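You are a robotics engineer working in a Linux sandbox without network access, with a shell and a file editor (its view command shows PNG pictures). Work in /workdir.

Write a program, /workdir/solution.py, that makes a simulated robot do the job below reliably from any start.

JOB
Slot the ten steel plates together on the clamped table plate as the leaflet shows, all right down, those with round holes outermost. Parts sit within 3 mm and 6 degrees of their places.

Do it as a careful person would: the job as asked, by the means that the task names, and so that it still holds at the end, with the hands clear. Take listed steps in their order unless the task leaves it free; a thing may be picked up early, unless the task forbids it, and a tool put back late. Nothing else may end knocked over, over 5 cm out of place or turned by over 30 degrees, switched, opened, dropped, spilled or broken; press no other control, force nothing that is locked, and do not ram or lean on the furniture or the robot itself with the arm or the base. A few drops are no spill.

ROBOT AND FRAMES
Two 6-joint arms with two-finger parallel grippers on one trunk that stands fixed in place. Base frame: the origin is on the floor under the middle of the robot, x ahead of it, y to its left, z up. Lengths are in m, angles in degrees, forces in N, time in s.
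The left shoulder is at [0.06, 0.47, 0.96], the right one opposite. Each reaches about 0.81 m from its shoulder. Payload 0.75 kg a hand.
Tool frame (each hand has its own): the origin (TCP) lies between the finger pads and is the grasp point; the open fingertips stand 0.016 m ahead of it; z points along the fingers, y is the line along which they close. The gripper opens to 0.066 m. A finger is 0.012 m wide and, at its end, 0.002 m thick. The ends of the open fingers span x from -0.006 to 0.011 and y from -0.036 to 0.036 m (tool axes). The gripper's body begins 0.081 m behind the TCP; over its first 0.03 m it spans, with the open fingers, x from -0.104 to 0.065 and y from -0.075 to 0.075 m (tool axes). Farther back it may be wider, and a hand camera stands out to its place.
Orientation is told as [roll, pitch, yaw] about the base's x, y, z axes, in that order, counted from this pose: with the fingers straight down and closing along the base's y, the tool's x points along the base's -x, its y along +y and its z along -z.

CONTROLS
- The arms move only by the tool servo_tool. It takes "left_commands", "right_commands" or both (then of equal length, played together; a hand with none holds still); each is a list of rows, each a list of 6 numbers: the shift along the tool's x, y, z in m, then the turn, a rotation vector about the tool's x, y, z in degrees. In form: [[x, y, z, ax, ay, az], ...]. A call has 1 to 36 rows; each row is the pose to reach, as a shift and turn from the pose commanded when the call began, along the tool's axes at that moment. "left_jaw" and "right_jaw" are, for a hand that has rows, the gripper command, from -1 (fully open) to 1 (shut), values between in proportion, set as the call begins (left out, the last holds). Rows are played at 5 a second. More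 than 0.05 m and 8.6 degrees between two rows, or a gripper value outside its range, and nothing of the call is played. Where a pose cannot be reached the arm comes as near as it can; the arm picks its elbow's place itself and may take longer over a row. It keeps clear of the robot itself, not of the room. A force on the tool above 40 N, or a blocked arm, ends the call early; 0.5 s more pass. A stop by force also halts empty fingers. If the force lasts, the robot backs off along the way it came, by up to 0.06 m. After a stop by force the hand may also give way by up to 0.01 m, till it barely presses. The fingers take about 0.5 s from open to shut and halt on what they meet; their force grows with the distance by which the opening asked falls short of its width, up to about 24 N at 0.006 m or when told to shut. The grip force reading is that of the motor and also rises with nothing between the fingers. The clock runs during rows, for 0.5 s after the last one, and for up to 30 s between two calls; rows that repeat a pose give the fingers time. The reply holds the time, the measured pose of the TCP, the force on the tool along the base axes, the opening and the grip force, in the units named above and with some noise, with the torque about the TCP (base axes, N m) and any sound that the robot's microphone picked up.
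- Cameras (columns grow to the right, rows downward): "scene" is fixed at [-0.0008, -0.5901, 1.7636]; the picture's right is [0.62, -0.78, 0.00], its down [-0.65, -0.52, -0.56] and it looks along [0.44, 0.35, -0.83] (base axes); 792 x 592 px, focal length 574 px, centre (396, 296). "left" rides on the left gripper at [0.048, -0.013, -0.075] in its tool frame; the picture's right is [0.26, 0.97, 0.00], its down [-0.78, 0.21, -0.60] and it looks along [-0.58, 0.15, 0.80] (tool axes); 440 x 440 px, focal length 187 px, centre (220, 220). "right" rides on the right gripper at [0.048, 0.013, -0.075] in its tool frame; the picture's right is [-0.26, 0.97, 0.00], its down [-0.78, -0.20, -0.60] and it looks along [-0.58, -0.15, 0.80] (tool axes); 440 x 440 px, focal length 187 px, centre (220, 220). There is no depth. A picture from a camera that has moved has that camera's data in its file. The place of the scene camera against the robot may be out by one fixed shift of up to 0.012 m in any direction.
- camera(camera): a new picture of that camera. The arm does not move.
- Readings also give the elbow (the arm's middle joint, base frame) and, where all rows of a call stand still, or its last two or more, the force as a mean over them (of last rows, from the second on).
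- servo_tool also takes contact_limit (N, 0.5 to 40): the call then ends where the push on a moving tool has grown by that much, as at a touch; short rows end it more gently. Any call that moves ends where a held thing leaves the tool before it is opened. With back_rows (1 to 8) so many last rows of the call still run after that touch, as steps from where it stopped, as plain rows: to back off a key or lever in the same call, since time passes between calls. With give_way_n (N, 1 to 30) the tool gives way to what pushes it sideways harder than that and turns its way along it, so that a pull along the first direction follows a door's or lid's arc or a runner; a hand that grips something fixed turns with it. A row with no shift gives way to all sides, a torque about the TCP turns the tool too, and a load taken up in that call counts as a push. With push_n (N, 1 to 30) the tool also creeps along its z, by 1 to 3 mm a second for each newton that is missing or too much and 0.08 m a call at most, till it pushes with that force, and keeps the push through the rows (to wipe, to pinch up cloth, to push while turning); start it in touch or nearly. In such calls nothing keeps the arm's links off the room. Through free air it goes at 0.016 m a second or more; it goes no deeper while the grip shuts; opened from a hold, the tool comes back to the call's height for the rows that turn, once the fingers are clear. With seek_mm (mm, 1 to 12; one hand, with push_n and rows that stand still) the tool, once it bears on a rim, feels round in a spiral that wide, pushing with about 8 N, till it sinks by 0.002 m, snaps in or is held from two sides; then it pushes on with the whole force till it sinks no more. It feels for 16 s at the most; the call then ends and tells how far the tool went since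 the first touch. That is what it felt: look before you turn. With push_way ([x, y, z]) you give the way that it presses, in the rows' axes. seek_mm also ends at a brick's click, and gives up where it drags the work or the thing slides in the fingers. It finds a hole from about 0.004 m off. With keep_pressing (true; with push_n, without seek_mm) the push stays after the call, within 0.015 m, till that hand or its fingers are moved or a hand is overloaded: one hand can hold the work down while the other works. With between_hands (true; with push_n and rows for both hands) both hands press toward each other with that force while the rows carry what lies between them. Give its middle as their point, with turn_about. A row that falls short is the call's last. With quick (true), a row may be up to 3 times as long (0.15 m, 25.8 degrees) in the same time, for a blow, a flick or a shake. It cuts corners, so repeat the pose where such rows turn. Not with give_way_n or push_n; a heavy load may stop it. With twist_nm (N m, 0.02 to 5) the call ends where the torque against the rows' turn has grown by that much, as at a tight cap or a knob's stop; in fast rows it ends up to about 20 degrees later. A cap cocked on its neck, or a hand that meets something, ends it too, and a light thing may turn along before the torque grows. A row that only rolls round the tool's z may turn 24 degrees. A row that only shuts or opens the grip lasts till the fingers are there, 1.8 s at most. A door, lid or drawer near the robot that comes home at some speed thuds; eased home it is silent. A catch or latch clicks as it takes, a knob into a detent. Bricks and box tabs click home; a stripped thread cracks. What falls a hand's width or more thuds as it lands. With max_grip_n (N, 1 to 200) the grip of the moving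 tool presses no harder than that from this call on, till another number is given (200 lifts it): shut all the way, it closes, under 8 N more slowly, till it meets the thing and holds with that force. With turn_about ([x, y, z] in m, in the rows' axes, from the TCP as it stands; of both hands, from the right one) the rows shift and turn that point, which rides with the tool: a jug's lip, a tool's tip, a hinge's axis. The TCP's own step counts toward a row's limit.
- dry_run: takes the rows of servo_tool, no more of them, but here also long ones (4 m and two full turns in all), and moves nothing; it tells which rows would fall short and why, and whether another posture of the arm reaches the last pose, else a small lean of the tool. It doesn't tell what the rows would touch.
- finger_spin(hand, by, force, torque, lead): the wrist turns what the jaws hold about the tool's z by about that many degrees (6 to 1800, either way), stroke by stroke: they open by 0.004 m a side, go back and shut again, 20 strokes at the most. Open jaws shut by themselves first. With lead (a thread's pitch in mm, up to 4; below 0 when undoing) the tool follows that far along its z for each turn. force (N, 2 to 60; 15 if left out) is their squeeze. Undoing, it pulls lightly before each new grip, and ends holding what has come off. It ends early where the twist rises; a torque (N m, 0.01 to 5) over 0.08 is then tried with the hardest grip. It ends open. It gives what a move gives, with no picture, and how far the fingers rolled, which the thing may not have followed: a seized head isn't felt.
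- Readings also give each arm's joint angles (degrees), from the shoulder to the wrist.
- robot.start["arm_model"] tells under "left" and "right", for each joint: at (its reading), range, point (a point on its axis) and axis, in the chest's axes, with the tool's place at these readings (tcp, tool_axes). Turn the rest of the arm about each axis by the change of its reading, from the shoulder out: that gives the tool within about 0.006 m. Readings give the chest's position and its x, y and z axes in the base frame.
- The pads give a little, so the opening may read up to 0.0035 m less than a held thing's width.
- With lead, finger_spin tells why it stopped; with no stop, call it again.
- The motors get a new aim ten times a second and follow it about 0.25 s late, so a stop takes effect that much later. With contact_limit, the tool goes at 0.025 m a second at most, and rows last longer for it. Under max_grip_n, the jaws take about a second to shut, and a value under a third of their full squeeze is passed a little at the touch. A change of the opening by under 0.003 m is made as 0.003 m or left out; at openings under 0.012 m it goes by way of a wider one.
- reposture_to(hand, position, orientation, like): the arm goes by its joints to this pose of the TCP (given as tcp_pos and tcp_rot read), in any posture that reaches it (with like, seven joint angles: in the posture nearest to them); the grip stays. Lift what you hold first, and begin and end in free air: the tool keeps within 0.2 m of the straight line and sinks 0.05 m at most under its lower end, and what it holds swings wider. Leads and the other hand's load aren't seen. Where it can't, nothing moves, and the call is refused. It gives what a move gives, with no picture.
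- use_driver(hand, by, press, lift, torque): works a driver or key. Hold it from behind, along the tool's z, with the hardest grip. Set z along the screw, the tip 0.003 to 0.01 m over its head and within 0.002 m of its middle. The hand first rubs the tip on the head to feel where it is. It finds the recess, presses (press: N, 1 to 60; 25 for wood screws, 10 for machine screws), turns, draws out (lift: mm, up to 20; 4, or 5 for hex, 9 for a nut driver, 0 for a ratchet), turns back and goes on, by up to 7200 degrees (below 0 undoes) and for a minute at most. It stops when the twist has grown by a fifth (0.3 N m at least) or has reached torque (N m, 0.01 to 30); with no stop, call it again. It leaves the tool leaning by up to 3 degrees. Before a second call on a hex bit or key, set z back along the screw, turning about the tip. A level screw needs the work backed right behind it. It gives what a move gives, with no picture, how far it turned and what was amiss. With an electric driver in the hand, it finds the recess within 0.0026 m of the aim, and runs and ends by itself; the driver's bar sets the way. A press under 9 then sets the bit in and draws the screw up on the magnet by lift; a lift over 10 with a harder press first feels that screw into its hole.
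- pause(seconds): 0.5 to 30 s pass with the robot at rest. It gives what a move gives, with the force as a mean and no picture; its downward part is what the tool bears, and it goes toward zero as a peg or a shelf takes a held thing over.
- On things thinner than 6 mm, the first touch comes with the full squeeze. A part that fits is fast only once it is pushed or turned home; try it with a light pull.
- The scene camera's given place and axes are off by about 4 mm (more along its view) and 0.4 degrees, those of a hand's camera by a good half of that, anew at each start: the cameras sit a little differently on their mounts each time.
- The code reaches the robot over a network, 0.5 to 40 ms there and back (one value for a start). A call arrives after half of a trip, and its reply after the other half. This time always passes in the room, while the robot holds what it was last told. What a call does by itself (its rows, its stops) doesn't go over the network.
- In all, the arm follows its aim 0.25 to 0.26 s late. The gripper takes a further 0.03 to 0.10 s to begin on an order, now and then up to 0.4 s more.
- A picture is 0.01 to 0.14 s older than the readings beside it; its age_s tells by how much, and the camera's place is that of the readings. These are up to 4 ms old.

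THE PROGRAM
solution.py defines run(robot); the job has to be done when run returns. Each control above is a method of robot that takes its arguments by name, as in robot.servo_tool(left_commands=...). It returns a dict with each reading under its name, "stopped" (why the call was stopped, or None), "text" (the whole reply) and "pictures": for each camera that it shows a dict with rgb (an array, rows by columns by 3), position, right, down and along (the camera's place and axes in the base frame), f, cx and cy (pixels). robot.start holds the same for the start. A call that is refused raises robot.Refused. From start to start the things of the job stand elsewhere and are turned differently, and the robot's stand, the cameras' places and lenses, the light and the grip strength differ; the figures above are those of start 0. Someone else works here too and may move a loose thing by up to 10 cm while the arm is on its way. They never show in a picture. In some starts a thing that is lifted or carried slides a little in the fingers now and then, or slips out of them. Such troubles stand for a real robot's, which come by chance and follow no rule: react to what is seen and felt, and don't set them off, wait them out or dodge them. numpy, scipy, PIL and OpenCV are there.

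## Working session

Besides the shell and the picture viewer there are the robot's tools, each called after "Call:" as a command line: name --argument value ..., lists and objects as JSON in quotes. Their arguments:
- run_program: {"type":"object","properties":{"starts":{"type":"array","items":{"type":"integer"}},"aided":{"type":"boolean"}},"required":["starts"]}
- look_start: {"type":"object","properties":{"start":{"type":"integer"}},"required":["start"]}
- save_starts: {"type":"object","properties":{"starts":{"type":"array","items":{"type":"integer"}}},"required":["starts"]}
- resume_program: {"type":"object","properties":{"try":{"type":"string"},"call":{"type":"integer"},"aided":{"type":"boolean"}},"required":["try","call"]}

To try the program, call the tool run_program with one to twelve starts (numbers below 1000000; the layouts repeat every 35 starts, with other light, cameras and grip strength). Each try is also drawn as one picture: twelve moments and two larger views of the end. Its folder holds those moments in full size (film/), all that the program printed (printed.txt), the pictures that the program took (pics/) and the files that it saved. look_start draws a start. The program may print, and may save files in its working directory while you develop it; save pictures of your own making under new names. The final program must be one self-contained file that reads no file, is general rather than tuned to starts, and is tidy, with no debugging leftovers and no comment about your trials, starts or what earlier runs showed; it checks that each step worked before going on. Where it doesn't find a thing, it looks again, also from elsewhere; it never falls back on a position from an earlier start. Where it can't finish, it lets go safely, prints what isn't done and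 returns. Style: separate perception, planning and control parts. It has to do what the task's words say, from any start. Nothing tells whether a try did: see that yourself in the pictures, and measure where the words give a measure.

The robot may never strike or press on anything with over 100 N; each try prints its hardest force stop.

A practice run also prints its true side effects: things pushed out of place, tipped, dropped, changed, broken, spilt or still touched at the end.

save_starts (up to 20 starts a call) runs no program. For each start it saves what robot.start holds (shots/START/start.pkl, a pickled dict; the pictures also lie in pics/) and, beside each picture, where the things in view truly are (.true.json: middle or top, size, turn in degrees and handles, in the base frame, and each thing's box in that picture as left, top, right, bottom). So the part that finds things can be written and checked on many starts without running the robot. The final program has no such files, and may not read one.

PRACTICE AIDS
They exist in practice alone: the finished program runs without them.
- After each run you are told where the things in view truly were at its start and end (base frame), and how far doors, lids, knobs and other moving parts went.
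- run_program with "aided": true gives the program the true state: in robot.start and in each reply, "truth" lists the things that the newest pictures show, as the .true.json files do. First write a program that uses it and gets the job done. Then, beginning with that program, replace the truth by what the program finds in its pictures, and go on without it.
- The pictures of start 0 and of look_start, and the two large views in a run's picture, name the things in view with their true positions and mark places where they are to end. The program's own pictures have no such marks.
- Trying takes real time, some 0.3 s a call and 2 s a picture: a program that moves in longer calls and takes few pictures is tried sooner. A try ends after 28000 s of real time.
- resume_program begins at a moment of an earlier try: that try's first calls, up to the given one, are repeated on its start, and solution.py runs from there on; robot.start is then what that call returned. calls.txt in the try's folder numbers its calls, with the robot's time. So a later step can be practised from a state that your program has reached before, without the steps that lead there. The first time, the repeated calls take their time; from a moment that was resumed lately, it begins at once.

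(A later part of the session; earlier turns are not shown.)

```bash
cd /workdir && ls && wc -l src/*.py && cat src/a_head.py src/e_plan.py
```

```text
__pycache__
an10.py
an11.py
an3.py
an4.py
an5.py
an6.py
an7.py
an8.py
an9.py
base.py
dbg.py
dbg_run.py
exp1.py
exp10.py
exp2.py
exp3.py
exp4.py
exp5.py
exp6.py
exp7.py
exp8.py
exp9.py
exp_common.py
fit1.py
fit2.py
lay.py
log.txt
m1.py
mk.sh
mont.py
o1.txt
o2.txt
off.py
p1.py
p2.py
p3.py
pics
rows.pkl
runs
shots
solution.py
src
src_v13
src_v15
src_v22
src_v24
start0
t1.py
t10.py
t11.py
t12.py
t13.py
t14.py
t15.py
t2.py
t3.py
t4.py
t5.py
t6.py
t7.py
t8.py
t9.py
util.py
v
  188 src/a_head.py
  280 src/b_track.py
  284 src/c_arm.py
  279 src/d_sight.py
  175 src/e_plan.py
  354 src/f_job.py
  232 src/g_main.py
 1792 total
"""Slot ten steel plates together on the clamped table plate."""
from contextlib import suppress

import cv2
import numpy as np
from scipy.spatial import ConvexHull, cKDTree
from scipy.spatial.transform import Rotation

# ======================================================================================
# Geometry: poses are 4 x 4 matrices, small changes are (shift in m, turn in rad)
# ======================================================================================
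DEG = np.pi / 180


def pose(position=(0, 0, 0), axes=None):
    out = np.eye(4)
    out[:3, 3] = position
    if axes is not None:
        out[:3, :3] = axes
    return out


def shift(x=0.0, y=0.0, z=0.0):
    return pose((x, y, z))


def turn(axis, degrees):
    return pose(axes=Rotation.from_euler(axis, degrees, degrees=True).as_matrix())


def inverse(a):
    return pose(-a[:3, :3].T @ a[:3, 3], a[:3, :3].T)


def apply(a, points):
    return np.asarray(points, float) @ a[:3, :3].T + a[:3, 3]


def change(d):
    return pose(d[:3], Rotation.from_rotvec(d[3:]).as_matrix())


def difference(a, b):
    """The change that leads from pose a to pose b, along the axes of a."""
    d = inverse(a) @ b
    return np.r_[d[:3, 3], Rotation.from_matrix(d[:3, :3]).as_rotvec()]


def spread(mm, degrees):
    """A covariance from standard deviations of shift and turn."""
    return np.diag(np.r_[np.ones(3) * mm * 1e-3, np.ones(3) * degrees * DEG] ** 2)


def about(point, covariance):
    """A covariance of changes about a point, told about the origin."""
    lever = np.eye(6)
    lever[:3, 3:] = np.cross(point, np.eye(3)).T
    return lever @ covariance @ lever.T


def between(a, b, share):
    return a @ change(difference(a, b) * share)


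def box(x, y, z):
    return np.array([(a, b, c) for a in x for b in y for c in z], float)


# ======================================================================================
# The parts. A plate's frame: x along it, y through it, z up from the edge that it rests on
# ======================================================================================
THICK, HEIGHT, PITCH = 0.004, 0.050, 0.050
TAB_DEPTH, TAB_WIDTH, TAB_AT = 0.006, 0.030, 0.050
SLOT_WIDTH, CHAMFER, HOLE_RADIUS = 0.0048, 0.002, 0.008
LONG, SHORT = 0.270, 0.170
TABLE_SIZE = (0.176, 0.276, 0.006)
LONG_SEATS = (np.arange(4) - 1.5) * PITCH
SHORT_SEATS = (np.arange(6) - 2.5) * PITCH
CLAMPS = [(0.097 * a, 0.100 * b) for a in (-1, 1) for b in (-1, 1)]


def circle(x, y, radius):
    angles = np.linspace(0, -2 * np.pi, 24, endpoint=False)
    return np.c_[x + radius * np.cos(angles), y + radius * np.sin(angles)]


def rectangle(x, y, width, height):
    return np.array([(-1, -1), (1, -1), (1, 1), (-1, 1)]) * (width / 2, height / 2) + (x, y)


class Shape:
    """A flat part: loops (the material on their left) drawn out to a thickness."""
    CELL = 0.00025

    def __init__(self, loops, faces, frame):
        self.faces, self.frame = faces, frame
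        self.low, self.high = loops[0].min(0), loops[0].max(0)
        self.solid = np.zeros(np.ceil((self.high - self.low) / self.CELL).astype(int)[::-1] + 1, np.uint8)
        cv2.fillPoly(self.solid, [np.round((c - self.low) / self.CELL).astype(np.int32) for c in loops], 1)
        self.solid = cv2.erode(self.solid, np.ones((3, 3), np.uint8), borderValue=0).astype(bool)
        self.weight = self.solid.sum() * self.CELL ** 2 * (faces[1] - faces[0]) * 78000
        edges = []
        for number, loop in enumerate(loops):
            runs = np.roll(loop, -1, 0) - loop
            lengths = np.linalg.norm(runs, axis=1)
            runs = runs / lengths[:, None]
            walls = np.c_[runs[:, 1], -runs[:, 0], np.zeros(len(runs))]
            for face, side in zip(faces, (-1, 1)):
                for start, run, length, wall in zip(loop, runs, lengths, walls):
                    count = int(np.ceil(length / 0.001))
                    for along in (np.arange(count) + 0.5) * length / count:
                        edges.append(np.r_[start + run * along, face, run, 0, 0, 0, side, wall, length / count, number])
            for k, corner in enumerate(loop):
                if runs[k - 1, 0] * runs[k, 1] - runs[k - 1, 1] * runs[k, 0] > 0.5:
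                    for depth in np.linspace(*faces, 5)[1:-1]:
                        edges.append(np.r_[corner, depth, 0, 0, 1, walls[k - 1], walls[k], 0.0013, number])
        edges = np.array(edges)
        axes = frame[:3, :3].T
        self.points = apply(frame, edges[:, :3])
        self.tangents, self.normals, self.walls = (edges[:, k:k + 3] @ axes for k in (3, 6, 9))
        self.lengths, self.loop = edges[:, 12], edges[:, 13].astype(int)

    def hides(self, eye, points):
        """Which points (own frame) lie behind the part as seen from the eye."""
        back = inverse(self.frame)
        eye, points = apply(back, eye), apply(back, points)
        rays = eye - points
        rays[np.abs(rays) < 1e-9] = 1e-9
        low = (np.r_[self.low, self.faces[0] + 0.0002] - points) / rays
        high = (np.r_[self.high, self.faces[1] - 0.0002] - points) / rays
        enter = np.maximum(np.minimum(low, high).max(1), 0)
        leave = np.minimum(np.maximum(low, high).min(1), 1)
        hidden = leave > enter
        steps = enter[hidden, None] + (leave - enter)[hidden, None] * np.linspace(0.02, 0.98, 7)
        cells = (points[hidden, None, :2] + rays[hidden, None, :2] * steps[..., None] - self.low) / self.CELL
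        cells = np.clip(np.round(cells).astype(int), 0, np.array(self.solid.shape[::-1]) - 1)
        hidden[hidden] = self.solid[cells[..., 1], cells[..., 0]].any(1)
        return hidden


def plate_shape(length, holed):
    def slot(x, edge, way):
        half, inward = SLOT_WIDTH / 2, edge + way * CHAMFER
        side = [(half + CHAMFER, edge), (half, inward), (half, HEIGHT / 2)]
        return [(x - way * a, b) for a, b in side] + [(x + way * a, b) for a, b in side[::-1]]

    def tab(x):
        half = TAB_WIDTH / 2
        side = [(half, 0), (half, CHAMFER - TAB_DEPTH), (half - CHAMFER, -TAB_DEPTH)]
        return [(x - a, b) for a, b in side] + [(x + a, b) for a, b in side[::-1]]

    if length == LONG:
        seats = SHORT_SEATS
        bottom = tab(-TAB_AT) + tab(TAB_AT)
        top = [p for x in seats[::-1] for p in slot(x, HEIGHT, -1)]
    else:
        seats = LONG_SEATS
        bottom, top = [p for x in seats for p in slot(x, 0, 1)], []
    end = length / 2
    outline = np.array([(-end, 0)] + bottom + [(end, 0), (end, HEIGHT)] + top + [(-end, HEIGHT)])
    holes = [circle(x + PITCH / 2, HEIGHT / 2, HOLE_RADIUS) for x in seats[:-1]] if holed else []
    return Shape([outline] + holes, (-THICK / 2, THICK / 2), turn('x', 90))


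def table_shape():
    holes = [circle(x + PITCH / 2, y + PITCH / 2, HOLE_RADIUS) for x in LONG_SEATS[:-1] for y in SHORT_SEATS[:-1]]
    slots = [rectangle(x, y, SLOT_WIDTH, TAB_WIDTH + 0.0005)[::-1] for x in LONG_SEATS for y in (-TAB_AT, TAB_AT)]
    return Shape([rectangle(0, 0, *TABLE_SIZE[:2])] + holes + slots, (-TABLE_SIZE[2], 0), np.eye(4))


PLATE_SHAPES = {(length, holed): plate_shape(length, holed) for length in (LONG, SHORT) for holed in (False, True)}
TABLE_SHAPE = table_shape()

# The gripper in its tool frame, as convex pieces. A finger: z, its span in x, its span outward.
FINGER = np.vstack([box(x, d, (z,)) for z, x, d in (
    (0.017, (-0.005, 0.006), (0.000, 0.003)), (-0.022, (-0.018, 0.019), (0.003, 0.018)),
    (-0.046, (-0.028, 0.029), (0.005, 0.026)), (-0.058, (-0.028, 0.024), (0.006, 0.026)),
    (-0.080, (-0.020, 0.018), (0.007, 0.026)))])
PAD = (0, 0, 0.005)
GRIPPER_BODY = [box((-0.022, 0.022), (-0.075, 0.075), (-0.102, -0.078)),
                box((-0.038, 0.030), (-0.030, 0.030), (-0.200, -0.080)),
                box((-0.110, -0.030), (-0.023, 0.023), (-0.140, -0.095)),
                box((0.020, 0.066), (-0.024, 0.024), (-0.096, -0.072))]


def fingers(width):
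    return [(FINGER + (0, width / 2, 0)) * (1, side, 1) for side in (-1, 1)]



# ======================================================================================
# Planning: grips, tilts and places. A hand leans along the plate, toward its shoulder
# ======================================================================================
UP = np.array([0.0, 0.0, 1.0])
GRIP_DEPTH, FORK = 0.004, 0.013


def skin(corners, step):
    """Points all over the surface of a convex solid."""
    points = []
    for a, b, c in corners[ConvexHull(corners).simplices]:
        count = int(max(np.linalg.norm(b - a), np.linalg.norm(c - a)) / step) + 1
        points += [a + (b - a) * i / count + (c - a) * j / count for i in range(count + 1) for j in range(count + 1 - i)]
    points = np.array(points)
    return points[np.unique(np.round(points / step), axis=0, return_index=True)[1]]


FINGER_SKIN = skin(FINGER, 0.003)
BODY_SKIN = np.vstack([skin(piece, 0.008) for piece in GRIPPER_BODY])


def gripper_skin(tool, width):
    return apply(tool, np.vstack([(FINGER_SKIN + (0, width / 2, 0)) * (1, side, 1) for side in (-1, 1)] + [BODY_SKIN]))


def clearance(points, plates):
    """How far the points stay from the plates."""
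    gaps = [np.abs(apply(inverse(plate.world), points) - (0, 0, HEIGHT / 2)) - (plate.length / 2, THICK / 2, HEIGHT / 2)
            for plate in plates]
    return min([np.linalg.norm(np.maximum(gap, 0), axis=1).min() for gap in gaps] + [1.0])


def leaning(lean):
    """The tool leaning in a plate's plane, its camera on the upper side."""
    return turn('y', lean) @ turn('z', 180 * (lean < 0)) @ FINGERS_DOWN


def grip_pose(offset, lean, depth=GRIP_DEPTH):
    """The tool on a plate's top edge."""
    return shift(offset, 0, HEIGHT - depth) @ leaning(lean)


def way_to(arm, place):
    """Toward which end of a plate the arm's shoulder lies: 1 or -1."""
    return np.sign(apply(inverse(place), arm.kinematics.shoulder)[0])


def least_tilt(arm, tool_at, start=0, bend=BENT):
    """The least tilt at which the arm reaches tool_at(tilt)."""
    for tilt in np.arange(start, 45, 0.5):
        if arm.reaches(tool_at(tilt), bend):
            return tilt
    raise Trouble('a place is out of the %s arm\'s reach' % arm.hand)


def braced_tilt(arm, tool_at):
    """The tilt at which the arm reaches tool_at(tilt) with its shoulder as it stands."""
    shoulder, low, high = arm.angles[1], -20.0, 40.0
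    for _ in range(16):
        tilt = (low + high) / 2
        low, high = (tilt, high) if arm.bends(tool_at(tilt))[0] > shoulder else (low, tilt)
    return high


def tilting(arm, place, pivot=0.0):
    """A function that gives a plate's place tilted toward the arm's shoulder, about a line at the pivot's height."""
    side = np.sign(apply(inverse(place), arm.kinematics.shoulder)[1])
    return lambda tilt: place @ shift(z=pivot) @ turn('x', -side * tilt) @ shift(z=-pivot)


def in_reach(arm, place, grip, start=0, bend=BENT, pivot=0.0):
    """The place of a plate held by this grip, tilted as far as the reach calls for."""
    tilted = tilting(arm, place, pivot)
    return tilted(least_tilt(arm, lambda tilt: tilted(tilt) @ grip, start, bend))


def choose_lean(arm, place, offset, leans):
    """The first of these leans at which the arm takes a plate and lifts it without wringing its wrist."""
    for lean in np.sign(offset) * np.array(leans):
        grip = grip_pose(offset, lean)
        tools = [in_reach(arm, shift(z=height) @ place, grip) @ grip for height in (0, 0.09)]
        if all(arm.at_ease(tool) and abs(arm.kinematics.posture(tool)[3]) < 73 * DEG for tool in tools):
            return lean
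    raise Trouble('the %s hand has no good grip on a plate' % arm.hand)


def seats_in_order(table):
    """The places with the length of their plate and whether it is holed, in the leaflet's order."""
    long = [table @ shift(x) @ turn('z', 90) for x in LONG_SEATS]
    short = [table @ shift(0, y) for y in SHORT_SEATS]
    return ([(long[k], LONG, k in (0, 3)) for k in (2, 1, 3, 0)]
            + [(short[k], SHORT, k in (0, 5)) for k in (1, 4, 3, 2, 0, 5)])


def tilt_of(place):
    return np.arcsin(-place[2, 1]) / DEG


def perched(seat, tilt, across, height):
    """A long plate tilted toward the seat's y, with the low edge of its tabs at this place over the slots."""
    return seat @ shift(0, across, height) @ turn('x', -tilt) @ shift(0, -THICK / 2, TAB_DEPTH)


TAB_EDGES = np.array([(x, THICK / 2, -TAB_DEPTH) for x in (-TAB_AT, TAB_AT)])


def tab_edges(place, seat):
    """Where the low edges of a long plate's two tabs lie in the seat's frame."""
    return apply(inverse(seat) @ place, TAB_EDGES)


def footing(place, seat):
    """The line on the table plate on which a tilted long plate rests."""
    edges = tab_edges(place, seat)
    run = edges[1] - edges[0]
    return seat @ shift(*edges.mean(0)[:2]) @ turn('z', np.arctan2(run[1], run[0]) / DEG)


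def fork_tip(place, offset, lean, across, depth):
    """The place for the tip of the finger on a plate's y side, that far from the plate's middle and below its top."""
    return place @ shift(offset - 0.016 * np.sin(lean * DEG), across, HEIGHT - depth)


def fork_pose(tip, lean, tilt):
    return tip @ turn('x', -tilt) @ shift(0, -FORK / 2) @ leaning(lean) @ shift(z=-0.016)


def watching(target, heading, pitch, distance):
    """A tool pose from which the hand's camera sees a point past the open fingers."""
    return pose(target) @ turn('z', heading) @ turn('y', -pitch) @ FINGERS_DOWN @ shift(-0.015, 0, -distance)


def watch_pose(arm, seat, tool, plate):
    """A near pose for this arm to see a plate's face from, all the way from the other hand's tool pose to its seat."""
    target = apply(seat, (-0.02 * np.sign(inverse(plate.local)[0, 3]), 0, HEIGHT / 2))
    normal = seat[:3, 1] * np.sign(seat[:3, 1] @ (target - arm.kinematics.shoulder))
    face = np.arctan2(normal[1], normal[0]) / DEG
    aside = np.sign(np.cross(normal, target - arm.kinematics.shoulder)[2])
    busy = np.vstack([gripper_skin(tool, 0.03)[::3], apply(tool @ plate.local, plate.shape.points[::20])])
    busy = cKDTree(np.vstack([busy, busy - UP * 0.04, busy - UP * 0.08]))
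    for distance in np.arange(0.13, 0.35, 0.02):
        for swerve, pitch in ((25, 40), (35, 35), (10, 45), (35, 45), (45, 45)):
            tool = watching(target, face + aside * swerve, pitch, distance)
            if arm.at_ease(tool) and busy.query(gripper_skin(tool, OPEN)[::3], distance_upper_bound=0.1)[0].min() > 0.04:
                return tool
    raise Trouble('no place for the %s hand to watch from' % arm.hand)


def rest_pose(arm):
    """In front of the arm's shoulder, out of the other hand's way."""
    return pose(arm.kinematics.shoulder + (0.34, -0.17 * arm.side, 0.04)) @ turn('z', -30 * arm.side) @ FINGERS_DOWN


def aside_pose(arm):
    """Out of the scene camera's way."""
    return pose(arm.kinematics.shoulder + (0.23, 0.24 * arm.side, 0.11)) @ turn('z', 45 * arm.side) @ FINGERS_DOWN


# Where to look for plates: ahead of the table plate and to the arm's side of it, heading inward, pitch
FIRST_LOOKS = [(0, 0.09, 0, 20), (0, 0.24, 0, 38), (0, 0.33, 55, 35), (0, 0.27, -40, 32)]
FURTHER_LOOKS = [[(0, 0.28, 25, 25), (0, 0.36, 75, 40), (-0.03, 0.3, -55, 30)],
                 [(-0.12, 0.1, 0, 15), (-0.1, 0.3, 0, 15), (0, 0.46, 0, 25), (0.06, 0.3, 10, 35)]]


def survey_poses(arm, table, looks):
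    tools = [watching(table[:3, 3] + (ahead, arm.side * aside, 0.03), -arm.side * heading, pitch, 0.19)
             for ahead, aside, heading, pitch in looks]
    return [tool for tool in tools if arm.at_ease(tool)]


def overlook_pose(arm, table):
    """A pose from which the hand's camera sees the grid from the arm's own side."""
    return watching(table[:3, 3] + (0, arm.side * 0.06, 0.03), -arm.side * 50, 28, 0.17)
```

```bash
cd /workdir && cat src/f_job.py src/g_main.py
```

```text
# ======================================================================================
# Control: a hand at work on a plate, with the other hand's camera looking on
# ======================================================================================
class Hand:
    CARRY, GAP = 0.085, 0.020
    PERCH, PROPPED = 14, 9

    def __init__(self, arm, sight):
        self.arm, self.sight = arm, sight
        self.helper = None
        self.plate, self.origin = None, None
        self.pads = np.eye(4)
        self.watching = False

    # ---- seeing -----------------------------------------------------------------------
    @property
    def place(self):
        return self.arm.tool @ self.plate.local

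    @property
    def grip(self):
        return inverse(self.plate.local)

    @property
    def holding(self):
        return bool(self.plate) and 0.002 < self.arm.width < 0.006

    def watch(self, seat):
        self.arm.swing(watch_pose(self.arm, seat, self.helper.arm.tool, self.helper.plate))
        self.watching = True

    def rest(self):
        if np.linalg.norm(difference(self.arm.tool, rest_pose(self.arm))[:3]) > 0.04:
            self.arm.swing(rest_pose(self.arm))
        if self.arm.width < OPEN - 0.005:
            self.arm.set_jaw(OPEN)
        self.watching = False

    @property
    def eyes(self):
        return [self.arm] + [self.helper.arm] * self.helper.watching

    def pinched(self, local):
        """A plate's place in the hand, laid flat between the pads."""
        pad = apply(inverse(local), PAD) * (1, 0, 1)
        swing = Rotation.align_vectors([(0, np.sign(local[1, 1]), 0)], [local[:3, 1]])[0].as_matrix()
        return pose(apply(self.pads, PAD), swing @ local[:3, :3]) @ pose(-pad)

    def see_held(self):
        """Measure how the plate lies in the fingers; it may have slid."""
        plate, before = self.plate, self.pinched(self.plate.local)
        pad, results = apply(inverse(before), PAD), []
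        for mm, degrees in (((2, 1.2, 2), (0.7, 1.5, 0.6)), ((8, 1.2, 6), (0.7, 10, 0.6))):
            plate.local = before
            seen = self.sight.look(self.eyes, plate, about(pad, spread(np.array(mm), np.array(degrees))))
            results.append((seen - 0.03 * len(results), plate.local))
            if seen > CLEARLY_SEEN:
                break
        seen, plate.local = max(results, key=lambda result: result[0])
        if seen < SEEN:
            plate.local = before
            raise Trouble('the plate is not seen in the %s hand' % self.arm.hand)

    def see_standing(self, plate, mm=(1.5, 1.5, 3), degrees=(4, 1.5, 1)):
        return self.sight.look(self.eyes, plate, spread(np.array(mm), np.array(degrees)))

    # ---- moving a held plate ----------------------------------------------------------
    def loads(self, support=0.0):
        """The plate's weight, less what it rests on bears."""
        return [((support - self.plate.shape.weight) * UP, apply(self.plate.local, (0, 0, HEIGHT / 2)))]

    def bring(self, *places, support=0.0, touching=False, **options):
        self.arm.move(*[place @ self.grip for place in places], loads=self.loads(support),
                      free=not (support or touching), **options)

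    def braced(self, place_at):
        """The place_at(tilt) that the arm reaches with its shoulder at rest."""
        return place_at(braced_tilt(self.arm, lambda tilt: place_at(tilt) @ self.grip))

    def steer(self, place_at, speed=0.02, **options):
        """Move a long plate with the shoulder at rest, since it cannot lift it this far out. The tilt gives way."""
        self.bring(self.braced(place_at), speed=speed, braced=True, **options)

    def offsets(self, place):
        """How far the plate's lower corners are from where they would be in this place: along, across, up."""
        corners = [(x, 0, 0) for x in (-0.075, 0.075)]
        return apply(inverse(place) @ self.place, corners) - corners

    def carry(self, place, tilt=0, bend=BENT):
        """Lift the plate out and carry it over the others to above this place."""
        arm, start = self.arm, self.place
        rubbing = self.plate.length == SHORT and not arm.can_raise(self.loads(-3))
        strong = self.plate.length == SHORT or arm.can_raise(self.loads())
        top = self.sight.table.world[2, 3] + self.CARRY if strong else self.origin[2, 3] + HEIGHT + TAB_DEPTH + 0.014

        def raised(spot, height):
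            return shift(z=height - spot[2, 3]) @ spot

        way = [raised(start, min(start[2, 3] + 0.032, top)), raised(start, top)]
        if strong and not rubbing:
            self.bring(in_reach(arm, way[0], self.grip), speed=0.04, touching=True)
            self.bring(in_reach(arm, way[1], self.grip), speed=0.1)
        else:
            for spot in way:
                self.steer(tilting(arm, spot, rubbing * HEIGHT / 2), 0.04, touching=True)
        if strong:
            self.bring(in_reach(arm, raised(place, top), self.grip, tilt, bend), speed=0.12)
        else:
            for spot in (between(start, place, 0.5), place):
                self.steer(tilting(arm, raised(spot, top)), 0.12, touching=True)

    def show(self, seat):
        if not self.helper.watching:
            self.helper.watch(seat)
        self.see_held()
        self.pads = shift(0, apply(self.plate.local, apply(self.grip, PAD) * (1, 0, 1))[1], 0)

    # ---- taking and letting go --------------------------------------------------------
    def reach_for(self, plate, grip):
        """Bring the open fingers down astride a plate's top edge."""
        arm, grip = self.arm, grip @ inverse(self.pads)
        bend, pivot = (WELL_BENT, HEIGHT / 2) if plate.parked else (BENT, 0)

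        def above(height):
            return in_reach(arm, shift(z=height) @ plate.world, grip, 0, bend, pivot) @ grip

        if np.linalg.norm(difference(arm.tool, above(0.09))[3:]) > 45 * DEG:
            arm.swing(above(0.11))
        arm.move(above(0.09), above(0.04), speed=0.15, jaw=self.GAP)
        for height in (0.02, 0.0):
            if self.sight.look([arm], plate, spread(1.0, 0.5), steady=True) < SEEN:
                raise Trouble('the plate is not where it was')
            arm.move(above(height), speed=0.04)
        self.trim_height(above(0))

    def trim_height(self, tool):
        for _ in range(5):
            if abs(self.arm.tool[2, 3] - tool[2, 3]) > 0.003:
                self.arm.nudge(tool)

    def close_on(self, plate):
        self.arm.set_jaw(0)
        if not 0.002 < self.arm.width < 0.006:
            self.arm.set_jaw(self.GAP)
            raise Trouble('the %s hand did not get hold of the plate' % self.arm.hand)
        self.sight.update_hands()
        plate.attach(self.sight.hands[self.arm])
        plate.local = self.pinched(plate.local)
        self.plate = plate

    def take(self, plate, grip):
        self.reach_for(plate, grip)
        self.origin = plate.world
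        self.close_on(plate)

    def let_go(self):
        self.sight.update_hands()
        self.plate.attach(None)
        self.plate = None
        self.arm.set_jaw(FORK)
        self.arm.loads = []

    def rise(self, place, height, **options):
        """Raise the empty hand, tilting it about a plate's place if the reach calls for it."""
        grip = inverse(place) @ self.arm.tool
        self.arm.move(in_reach(self.arm, shift(z=height) @ place, grip, 0, STRETCHED) @ grip, **options)

    def withdraw(self, plate):
        self.rise(plate.world, 0.04, speed=0.04, jaw=self.GAP - 0.003)

    def leave(self, place):
        self.helper.rest()
        self.rise(place, 0.05)

    def retreat(self):
        """Draw the empty hand up out of whatever it is in, and back."""
        tool = self.arm.tool
        height = self.sight.table.world[2, 3] + 0.14 - tool[2, 3] if self.sight.table else 0
        if height > 0:
            heading = np.arctan2(tool[1, 1], tool[0, 1]) / DEG + 90
            self.rise(pose(tool[:3, 3]) @ turn('z', heading), height, speed=0.04)
        self.rest()

    def put_back(self):
        """Stand the plate where it was taken from, or, failing that, on whatever is under it."""
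        plate = self.plate
        try:
            self.helper.rest()
            self.carry(self.origin)
            for _ in range(3):
                hover = in_reach(self.arm, shift(z=0.018) @ self.origin, self.grip)
                self.bring(hover, speed=0.04)
                self.see_held()
                self.align(hover, (0.003, 0.0008, 0.003))
                self.bring(in_reach(self.arm, self.origin, self.grip), speed=0.02, support=plate.shape.weight)
                if self.offsets(self.origin)[:, 2].max() < 0.005:
                    break
        except Trouble:
            down = shift(z=min(self.sight.table.world[2, 3] - self.place[2, 3], 0))
            with suppress(Trouble):
                self.arm.send([down @ self.arm.command], contact_limit=8)
        self.let_go()
        self.withdraw(plate)

    # ---- long plates ------------------------------------------------------------------
    def set_down(self, spot, bend):
        """Stand a long plate on the low edges of its tabs, tilted toward the robot."""
        def hovering(tilt):
            return perched(spot, tilt, 0, 0.016)

        tilt = least_tilt(self.arm, lambda tilt: hovering(tilt) @ self.grip, self.PERCH, bend)
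        if self.arm.bends(hovering(tilt) @ self.grip)[0] > self.arm.angles[1]:
            self.bring(hovering(tilt), speed=0.04)
        else:
            self.steer(hovering, 0.04)
        self.see_held()
        self.steer(lambda tilt: perched(spot, tilt, 0.0005, 0.006))
        self.creep(spot, 0.0005, 0.006)
        self.steer(lambda tilt: perched(spot, tilt, 0.0005, 0), support=self.plate.shape.weight)

    def tabs_in(self, seat):
        edges = tab_edges(self.place, seat)
        return edges[:, 2].max() < -0.0018 and np.abs(edges[:, 1]).max() < 0.004

    def creep(self, seat, across, height=None):
        """Edge the tabs' low edges to this far across their slots: at a height, or sliding on what bears them."""
        for _ in range(8):
            edges = tab_edges(self.place, seat)
            level = height or edges[:, 2].mean() - 0.0001
            miss = edges - TAB_EDGES * (1, 0, 0) - (0, across, level)
            if (np.abs(miss) < (0.0006, 0.0006, 0.003)).all() or edges[:, 2].max() < -0.003:
                return
            self.arm.nudge(self.braced(lambda tilt: perched(seat, tilt, across, level)) @ self.grip)

    def drag_in(self, seat):
        """Draw the tabs across their slots until both have dropped in."""
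        for attempt in range(8):
            edges = tab_edges(self.place, seat)
            if edges[:, 1].max() > 0.0027 or abs(edges[:, 0].mean()) > 0.0013 or attempt % 3 == 2:
                self.creep(seat, 0.0)
            self.creep(seat, 0.0026)
            across = np.clip(tab_edges(self.place, seat)[:, 1].mean(), 0.001, 0.003)
            self.steer(lambda tilt: perched(seat, tilt, across, -0.0035), support=self.plate.shape.weight + 1)
            self.see_held()
            if self.tabs_in(seat):
                return
        raise Trouble('the tabs of a long plate did not go into their slots')

    def fork(self, tips, lean, speed=0.015):
        """Move the open fingers astride a long plate, with the shoulder at rest."""
        arm, back = self.arm, inverse(self.pads)
        tools = [fork_pose(tip, lean, braced_tilt(arm, lambda tilt: fork_pose(tip, lean, tilt) @ back)) @ back
                 for tip in tips]
        arm.move(*tools, speed=speed, free=False, braced=True)
        self.trim_height(tools[-1])

    def stand_up(self, plate, offset, lean):
        """Push a plate that leans in its slots upright with the open fingers, so that it sinks in."""
        across = 0.002 if tilt_of(plate.world) > 0 else 0.006
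        for _ in range(5):
            self.fork([fork_tip(plate.seat, offset, lean, across, 0.015)], lean)
            plate.local = plate.seat
            self.see_standing(plate)
            if abs(tilt_of(plate.world)) < 3:
                break
            across -= 0.0005 * tilt_of(plate.world)

    def shift_grip(self, plate, seat, old, new, lean):
        """Let the plate lean lightly on one finger, which glides along it like a ski, and take it near its end."""
        arm = self.arm
        if self.plate:
            self.see_held()
            self.let_go()
        for offsets in ([old], np.linspace(old, new, 5)[1:3], np.linspace(old, new, 5)[3:]):
            plate.local = perched(footing(plate.world, seat), self.PROPPED, 0, 0)
            self.fork([fork_tip(plate.world, offset, lean, THICK / 2 + 0.001, 0.023) @ turn('z', 9 * np.sign(lean))
                       for offset in offsets], lean, 0.02)
            if self.see_standing(plate, (3, 1.5, 1), (4, 0.5, 1)) < SEEN:
                raise Trouble('a long plate got away from the fingers')
        spot, grip = footing(plate.world, seat), grip_pose(new, lean, 0.006) @ inverse(self.pads)
        plate.local = perched(spot, braced_tilt(arm, lambda tilt: perched(spot, tilt, 0, 0) @ grip), 0, 0)
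        tool = plate.world @ grip
        arm.move(tool, speed=0.015, free=False, braced=True)
        self.trim_height(tool)
        self.close_on(plate)
        self.see_held()

    def slide_home(self, seat):
        """Line a long plate up with its seat, clear of the clamps, and slide it along on its tabs."""
        for along in tab_edges(self.place, seat)[:, 0].mean() * np.array([1, 0.7, 0.4, 0.07]):
            spot = seat @ shift(along)
            self.steer(lambda tilt: perched(spot, tilt, 0.001, 0), support=self.plate.shape.weight)
            edges = tab_edges(self.place, spot)
            if abs(edges[:, 0].mean()) > 0.012:
                raise Trouble('a long plate does not slide')
            if edges[:, 1].min() < -0.002:
                self.creep(spot, 0.001)
        self.see_held()

    # ---- short plates -----------------------------------------------------------------
    def align(self, place, tolerance):
        for _ in range(5):
            self.bring(place, speed=0.025)
            if (np.abs(self.offsets(place)) < tolerance).all():
                break

    def pass_level(self, place, level, tolerance):
        """Lower the plate past a level at which edges meet, gently enough to leave the grip as it is."""
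        for _ in range(5):
            above = shift(z=level + 0.013) @ place
            if self.place[2, 3] < above[2, 3] and not self.arm.can_raise(self.loads(-3)):
                self.steer(tilting(self.arm, above, HEIGHT / 2), 0.04, touching=True)
            else:
                self.bring(above, speed=0.04, touching=True)
            self.see_held()
            self.align(shift(z=level + 0.005) @ place, tolerance)
            self.bring(shift(z=level - 0.005) @ place, speed=0.015, support=0.5)
            self.see_held()
            if self.offsets(place)[:, 2].max() > level - 0.002:
                self.bring(shift(z=level - 0.007) @ place, speed=0.015, support=self.plate.shape.weight)
                self.see_held()
            if self.offsets(place)[:, 2].max() < level - 0.002:
                return
        raise Trouble('a short plate did not go down')

    def release_height(self, place):
        others = [plate for plate in self.sight.plates if plate is not self.plate]
        return next(height for height in np.arange(0, 0.05, 0.002)
                    if clearance(gripper_skin(shift(z=height) @ place @ self.grip, FORK), others) > 0.003)

    def park(self, station):
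        """Hang a short plate across the long ones, between their slots."""
        place = in_reach(self.arm, station, self.grip, 0, WELL_BENT, HEIGHT / 2)
        self.pass_level(place, HEIGHT / 2, (0.0008, 0.003, 0.003))
        self.bring(shift(z=self.release_height(place)) @ place, speed=0.02, support=self.plate.shape.weight / 2)
        plate, aside = self.plate, apply(inverse(station) @ self.place, (0, 0, HEIGHT / 2))[1]
        self.let_go()
        plate.local, plate.parked = station @ shift(0, aside, 0), True
        self.withdraw(plate)
        self.see_standing(plate, (1, 3, 2), (0.5, 1, 1.5))

    def slot_in(self, seat):
        """Lower a short plate into the long ones' slots, as far as the fingers have room."""
        for level in (HEIGHT, HEIGHT / 2):
            self.pass_level(seat, level, (0.0008, 0.0008, 0.003))
        self.bring(shift(z=self.release_height(seat)) @ seat, speed=0.02, support=self.plate.shape.weight / 2)

    def push_down(self, plate, offset, lean):
        """Take a short plate that sticks in its slots by the very edge and push it home."""
        self.take(plate, grip_pose(offset, lean, -0.004))
        self.bring(plate.seat, speed=0.02, support=plate.shape.weight + 8)
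        self.let_go()


# ======================================================================================
# The job, step by step
# ======================================================================================
class Job:
    SHORT_GRIP, SHORT_LEANS = 0.046, (42, 37, 32, 26)
    MID_GRIP, FAR_GRIP, END_GRIP, LONG_LEANS = 0.02, 0.03, 0.105, (32, 26, 38)
    MOST_TILT = 24

    def __init__(self, robot):
        arms = [Arm(robot, 'left'), Arm(robot, 'right')]
        self.sight = Sight(robot, arms)
        self.hands = left, right = [Hand(arm, self.sight) for arm in arms]
        left.helper, right.helper = right, left
        self.done = []

    def do(self):
        self.find_table()
        self.find_plates()
        for seat, length, holed in seats_in_order(self.sight.table.world):
            self.fill(seat, length, holed)
        self.check()

    # ---- finding things ---------------------------------------------------------------
    def find_table(self):
        sight = self.sight
        for hand in self.hands:
            hand.arm.swing(aside_pose(hand.arm))
        sight.find_table(sight.scene_view())
        self.rest()
        sight.update_hands()
        if not (sight.table or sight.find_table(sight.scene_view())
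                or any(sight.find_table(sight.hand_view(hand.arm), 3) for hand in self.hands)):
            raise Trouble('the table plate is not found')

    def find_plates(self):
        sight = self.sight
        sight.plates = [plate for plate in sight.plates if plate in self.done or plate.parked]
        survey = Survey(sight)
        for looks in [FIRST_LOOKS] + FURTHER_LOOKS:
            for hand in self.hands:
                for tool in survey_poses(hand.arm, sight.table.world, looks):
                    hand.arm.swing(tool)
                    survey.add_view(hand.arm)
                hand.rest()
            if survey.complete():
                return

    def next_plate(self, length, holed):
        """The plate of this kind that is waiting halfway, or else the one farthest out."""
        for looked in (False, True):
            loose = [plate for plate in self.sight.plates
                     if plate not in self.done and (plate.length, plate.holed) == (length, holed)]
            if loose:
                return max(loose, key=lambda plate: (plate.parked, np.linalg.norm(plate.world[:2, 3])))
            if not looked:
                self.find_plates()
        raise Trouble('the next plate is not found standing')

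    def nearest_hand(self, place):
        return min(self.hands, key=lambda hand: np.linalg.norm(hand.arm.kinematics.shoulder - place[:3, 3]))

    # ---- trying again -----------------------------------------------------------------
    def rest(self):
        for hand in self.hands:
            hand.rest()

    @staticmethod
    def persist(hand, step, *arguments):
        """Do a step with a held plate, again if it fails with the plate still in the hand."""
        for tries_left in (2, 1, 0):
            try:
                return step(*arguments)
            except Trouble as trouble:
                if not (tries_left and hand.holding):
                    raise
                print('Once more, since', trouble)

    def clear_hands(self):
        """Let go of everything, where it can stand, and draw both hands back."""
        for hand in sorted(self.hands, key=lambda hand: not hand.watching):
            with suppress(Trouble):
                if hand.holding:
                    hand.put_back()
                elif hand.plate:
                    hand.let_go()
            with suppress(Trouble):
                hand.retreat()

    def fill(self, seat, length, holed):
        for tries_left in (2, 1, 0):
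            plate = self.next_plate(length, holed)
            plate.face(seat)
            try:
                return self.place_long(plate, seat) if length == LONG else self.place_short(plate, seat)
            except Trouble as trouble:
                if not tries_left:
                    raise
                print('Looking again, since', trouble)
                self.clear_hands()
                if plate in self.done:
                    return
                self.find_plates()

    # ---- long plates ------------------------------------------------------------------
    def place_long(self, plate, seat):
        """Stand the plate tilted on the table plate, draw its tabs into their slots and push it upright."""
        hand = self.nearest_hand(plate.world)
        way = way_to(hand.arm, seat)
        lean = choose_lean(hand.arm, plate.world, way * self.MID_GRIP, self.LONG_LEANS)
        far = not hand.arm.reaches(perched(seat, self.MOST_TILT, 0, 0.016) @ grip_pose(way * self.MID_GRIP, lean))
        offset = way * (self.FAR_GRIP if far else self.MID_GRIP)
        spot = seat @ shift(far * way * (TABLE_SIZE[1] / 2 - TAB_AT - TAB_WIDTH / 2 - 0.003))
        hand.take(plate, grip_pose(offset, lean))
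        self.persist(hand, hand.carry, spot, hand.PERCH)
        self.persist(hand, hand.show, seat)
        self.persist(hand, hand.set_down, spot, STRETCHED if far else BENT)
        if far:
            hand.shift_grip(plate, seat, offset, way * self.END_GRIP, lean)
            offset = way * self.END_GRIP
            self.persist(hand, hand.slide_home, seat)
        plate.seat = seat
        for tries_left in (2, 1, 0):
            self.persist(hand, hand.drag_in, seat)
            hand.let_go()
            hand.stand_up(plate, offset, lean)
            if plate.down:
                break
            if not tries_left:
                raise Trouble('a long plate does not sink into its slots')
            hand.close_on(plate)
            hand.see_held()
        self.done.append(plate)
        hand.withdraw(plate)
        self.straighten(hand, way * self.END_GRIP, lean)
        hand.leave(seat)

    def straighten(self, hand, offset, lean):
        """Set upright any long plate that leans in its slots, where it would bar the short ones."""
        for _ in range(5):
            self.sight.look(hand.eyes)
            for plate in self.done:
                self.sight.examine(plate)
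            plate = max(self.done, key=lambda plate: abs(tilt_of(plate.world)))
            if abs(tilt_of(plate.world)) < 3.5:
                return
            hand.reach_for(plate, grip_pose(offset, lean, -0.002))
            hand.arm.set_jaw(FORK)
            hand.stand_up(plate, offset, lean)
            hand.withdraw(plate)

    # ---- short plates -----------------------------------------------------------------
    def short_grip(self, hand, place):
        offset = way_to(hand.arm, place) * self.SHORT_GRIP
        return offset, choose_lean(hand.arm, place, offset, self.SHORT_LEANS)

    def place_short(self, plate, seat):
        """Slot the plate in. If its seat is on the other hand's side, it is left halfway for that hand."""
        hand, fetcher = self.nearest_hand(seat), self.nearest_hand(plate.world)
        if fetcher is not hand and not plate.parked:
            station = self.sight.table.world @ shift(z=HEIGHT / 2)
            hand.rest()
            fetcher.take(plate, grip_pose(*self.short_grip(fetcher, plate.world)))
            self.persist(fetcher, fetcher.carry, station, 0, WELL_BENT)
            self.persist(fetcher, fetcher.show, station)
            self.persist(fetcher, fetcher.park, station)
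            fetcher.leave(station)
        hand.helper.rest()
        hand.take(plate, grip_pose(*self.short_grip(hand, plate.world)))
        plate.parked = False
        self.persist(hand, hand.carry, seat)
        self.persist(hand, hand.show, seat)
        self.persist(hand, hand.slot_in, seat)
        hand.let_go()
        plate.seat = seat
        self.done.append(plate)
        self.settle(hand, plate)
        hand.leave(seat)

    def settle(self, hand, plate):
        """See that a short plate has dropped right down, and push it if it has not."""
        for tries_left in (2, 1, 0):
            plate.local = plate.seat
            hand.withdraw(plate)
            hand.see_standing(plate, (1, 1, 6), (0.7, 1, 0.5))
            if plate.down:
                plate.local = plate.seat
                return
            if tries_left:
                hand.push_down(plate, *self.short_grip(hand, plate.seat))

    # ---- the end ----------------------------------------------------------------------
    def check(self):
        """Look the finished grid over from both sides, and push down what stands proud."""
        sight = self.sight
        for _ in range(3):
            for hand in self.hands:
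                hand.arm.swing(overlook_pose(hand.arm, sight.table.world))
            sight.look([hand.arm for hand in self.hands])
            self.rest()
            for plate in self.done:
                if plate.length == SHORT:
                    sight.examine(plate)
            proud = [plate for plate in self.done if not plate.down]
            for plate in proud:
                hand = self.nearest_hand(plate.seat)
                hand.push_down(plate, *self.short_grip(hand, plate.seat))
                plate.local = plate.seat
                hand.withdraw(plate)
                hand.leave(plate.seat)
                hand.rest()
            if not proud:
                return

    def report(self):
        missing = len(LONG_SEATS) + len(SHORT_SEATS) - len(self.done)
        proud = sum(not plate.down for plate in self.done)
        if missing or proud:
            print('Not done: %d plates are not slotted in, and %d are not right down.' % (missing, proud))
        else:
            print('All ten plates are slotted in and right down.')


def run(robot):
    job = Job(robot)
    try:
        job.do()
    except Trouble as trouble:
        print('Giving up, since', trouble)
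        job.clear_hands()
    job.report()
```

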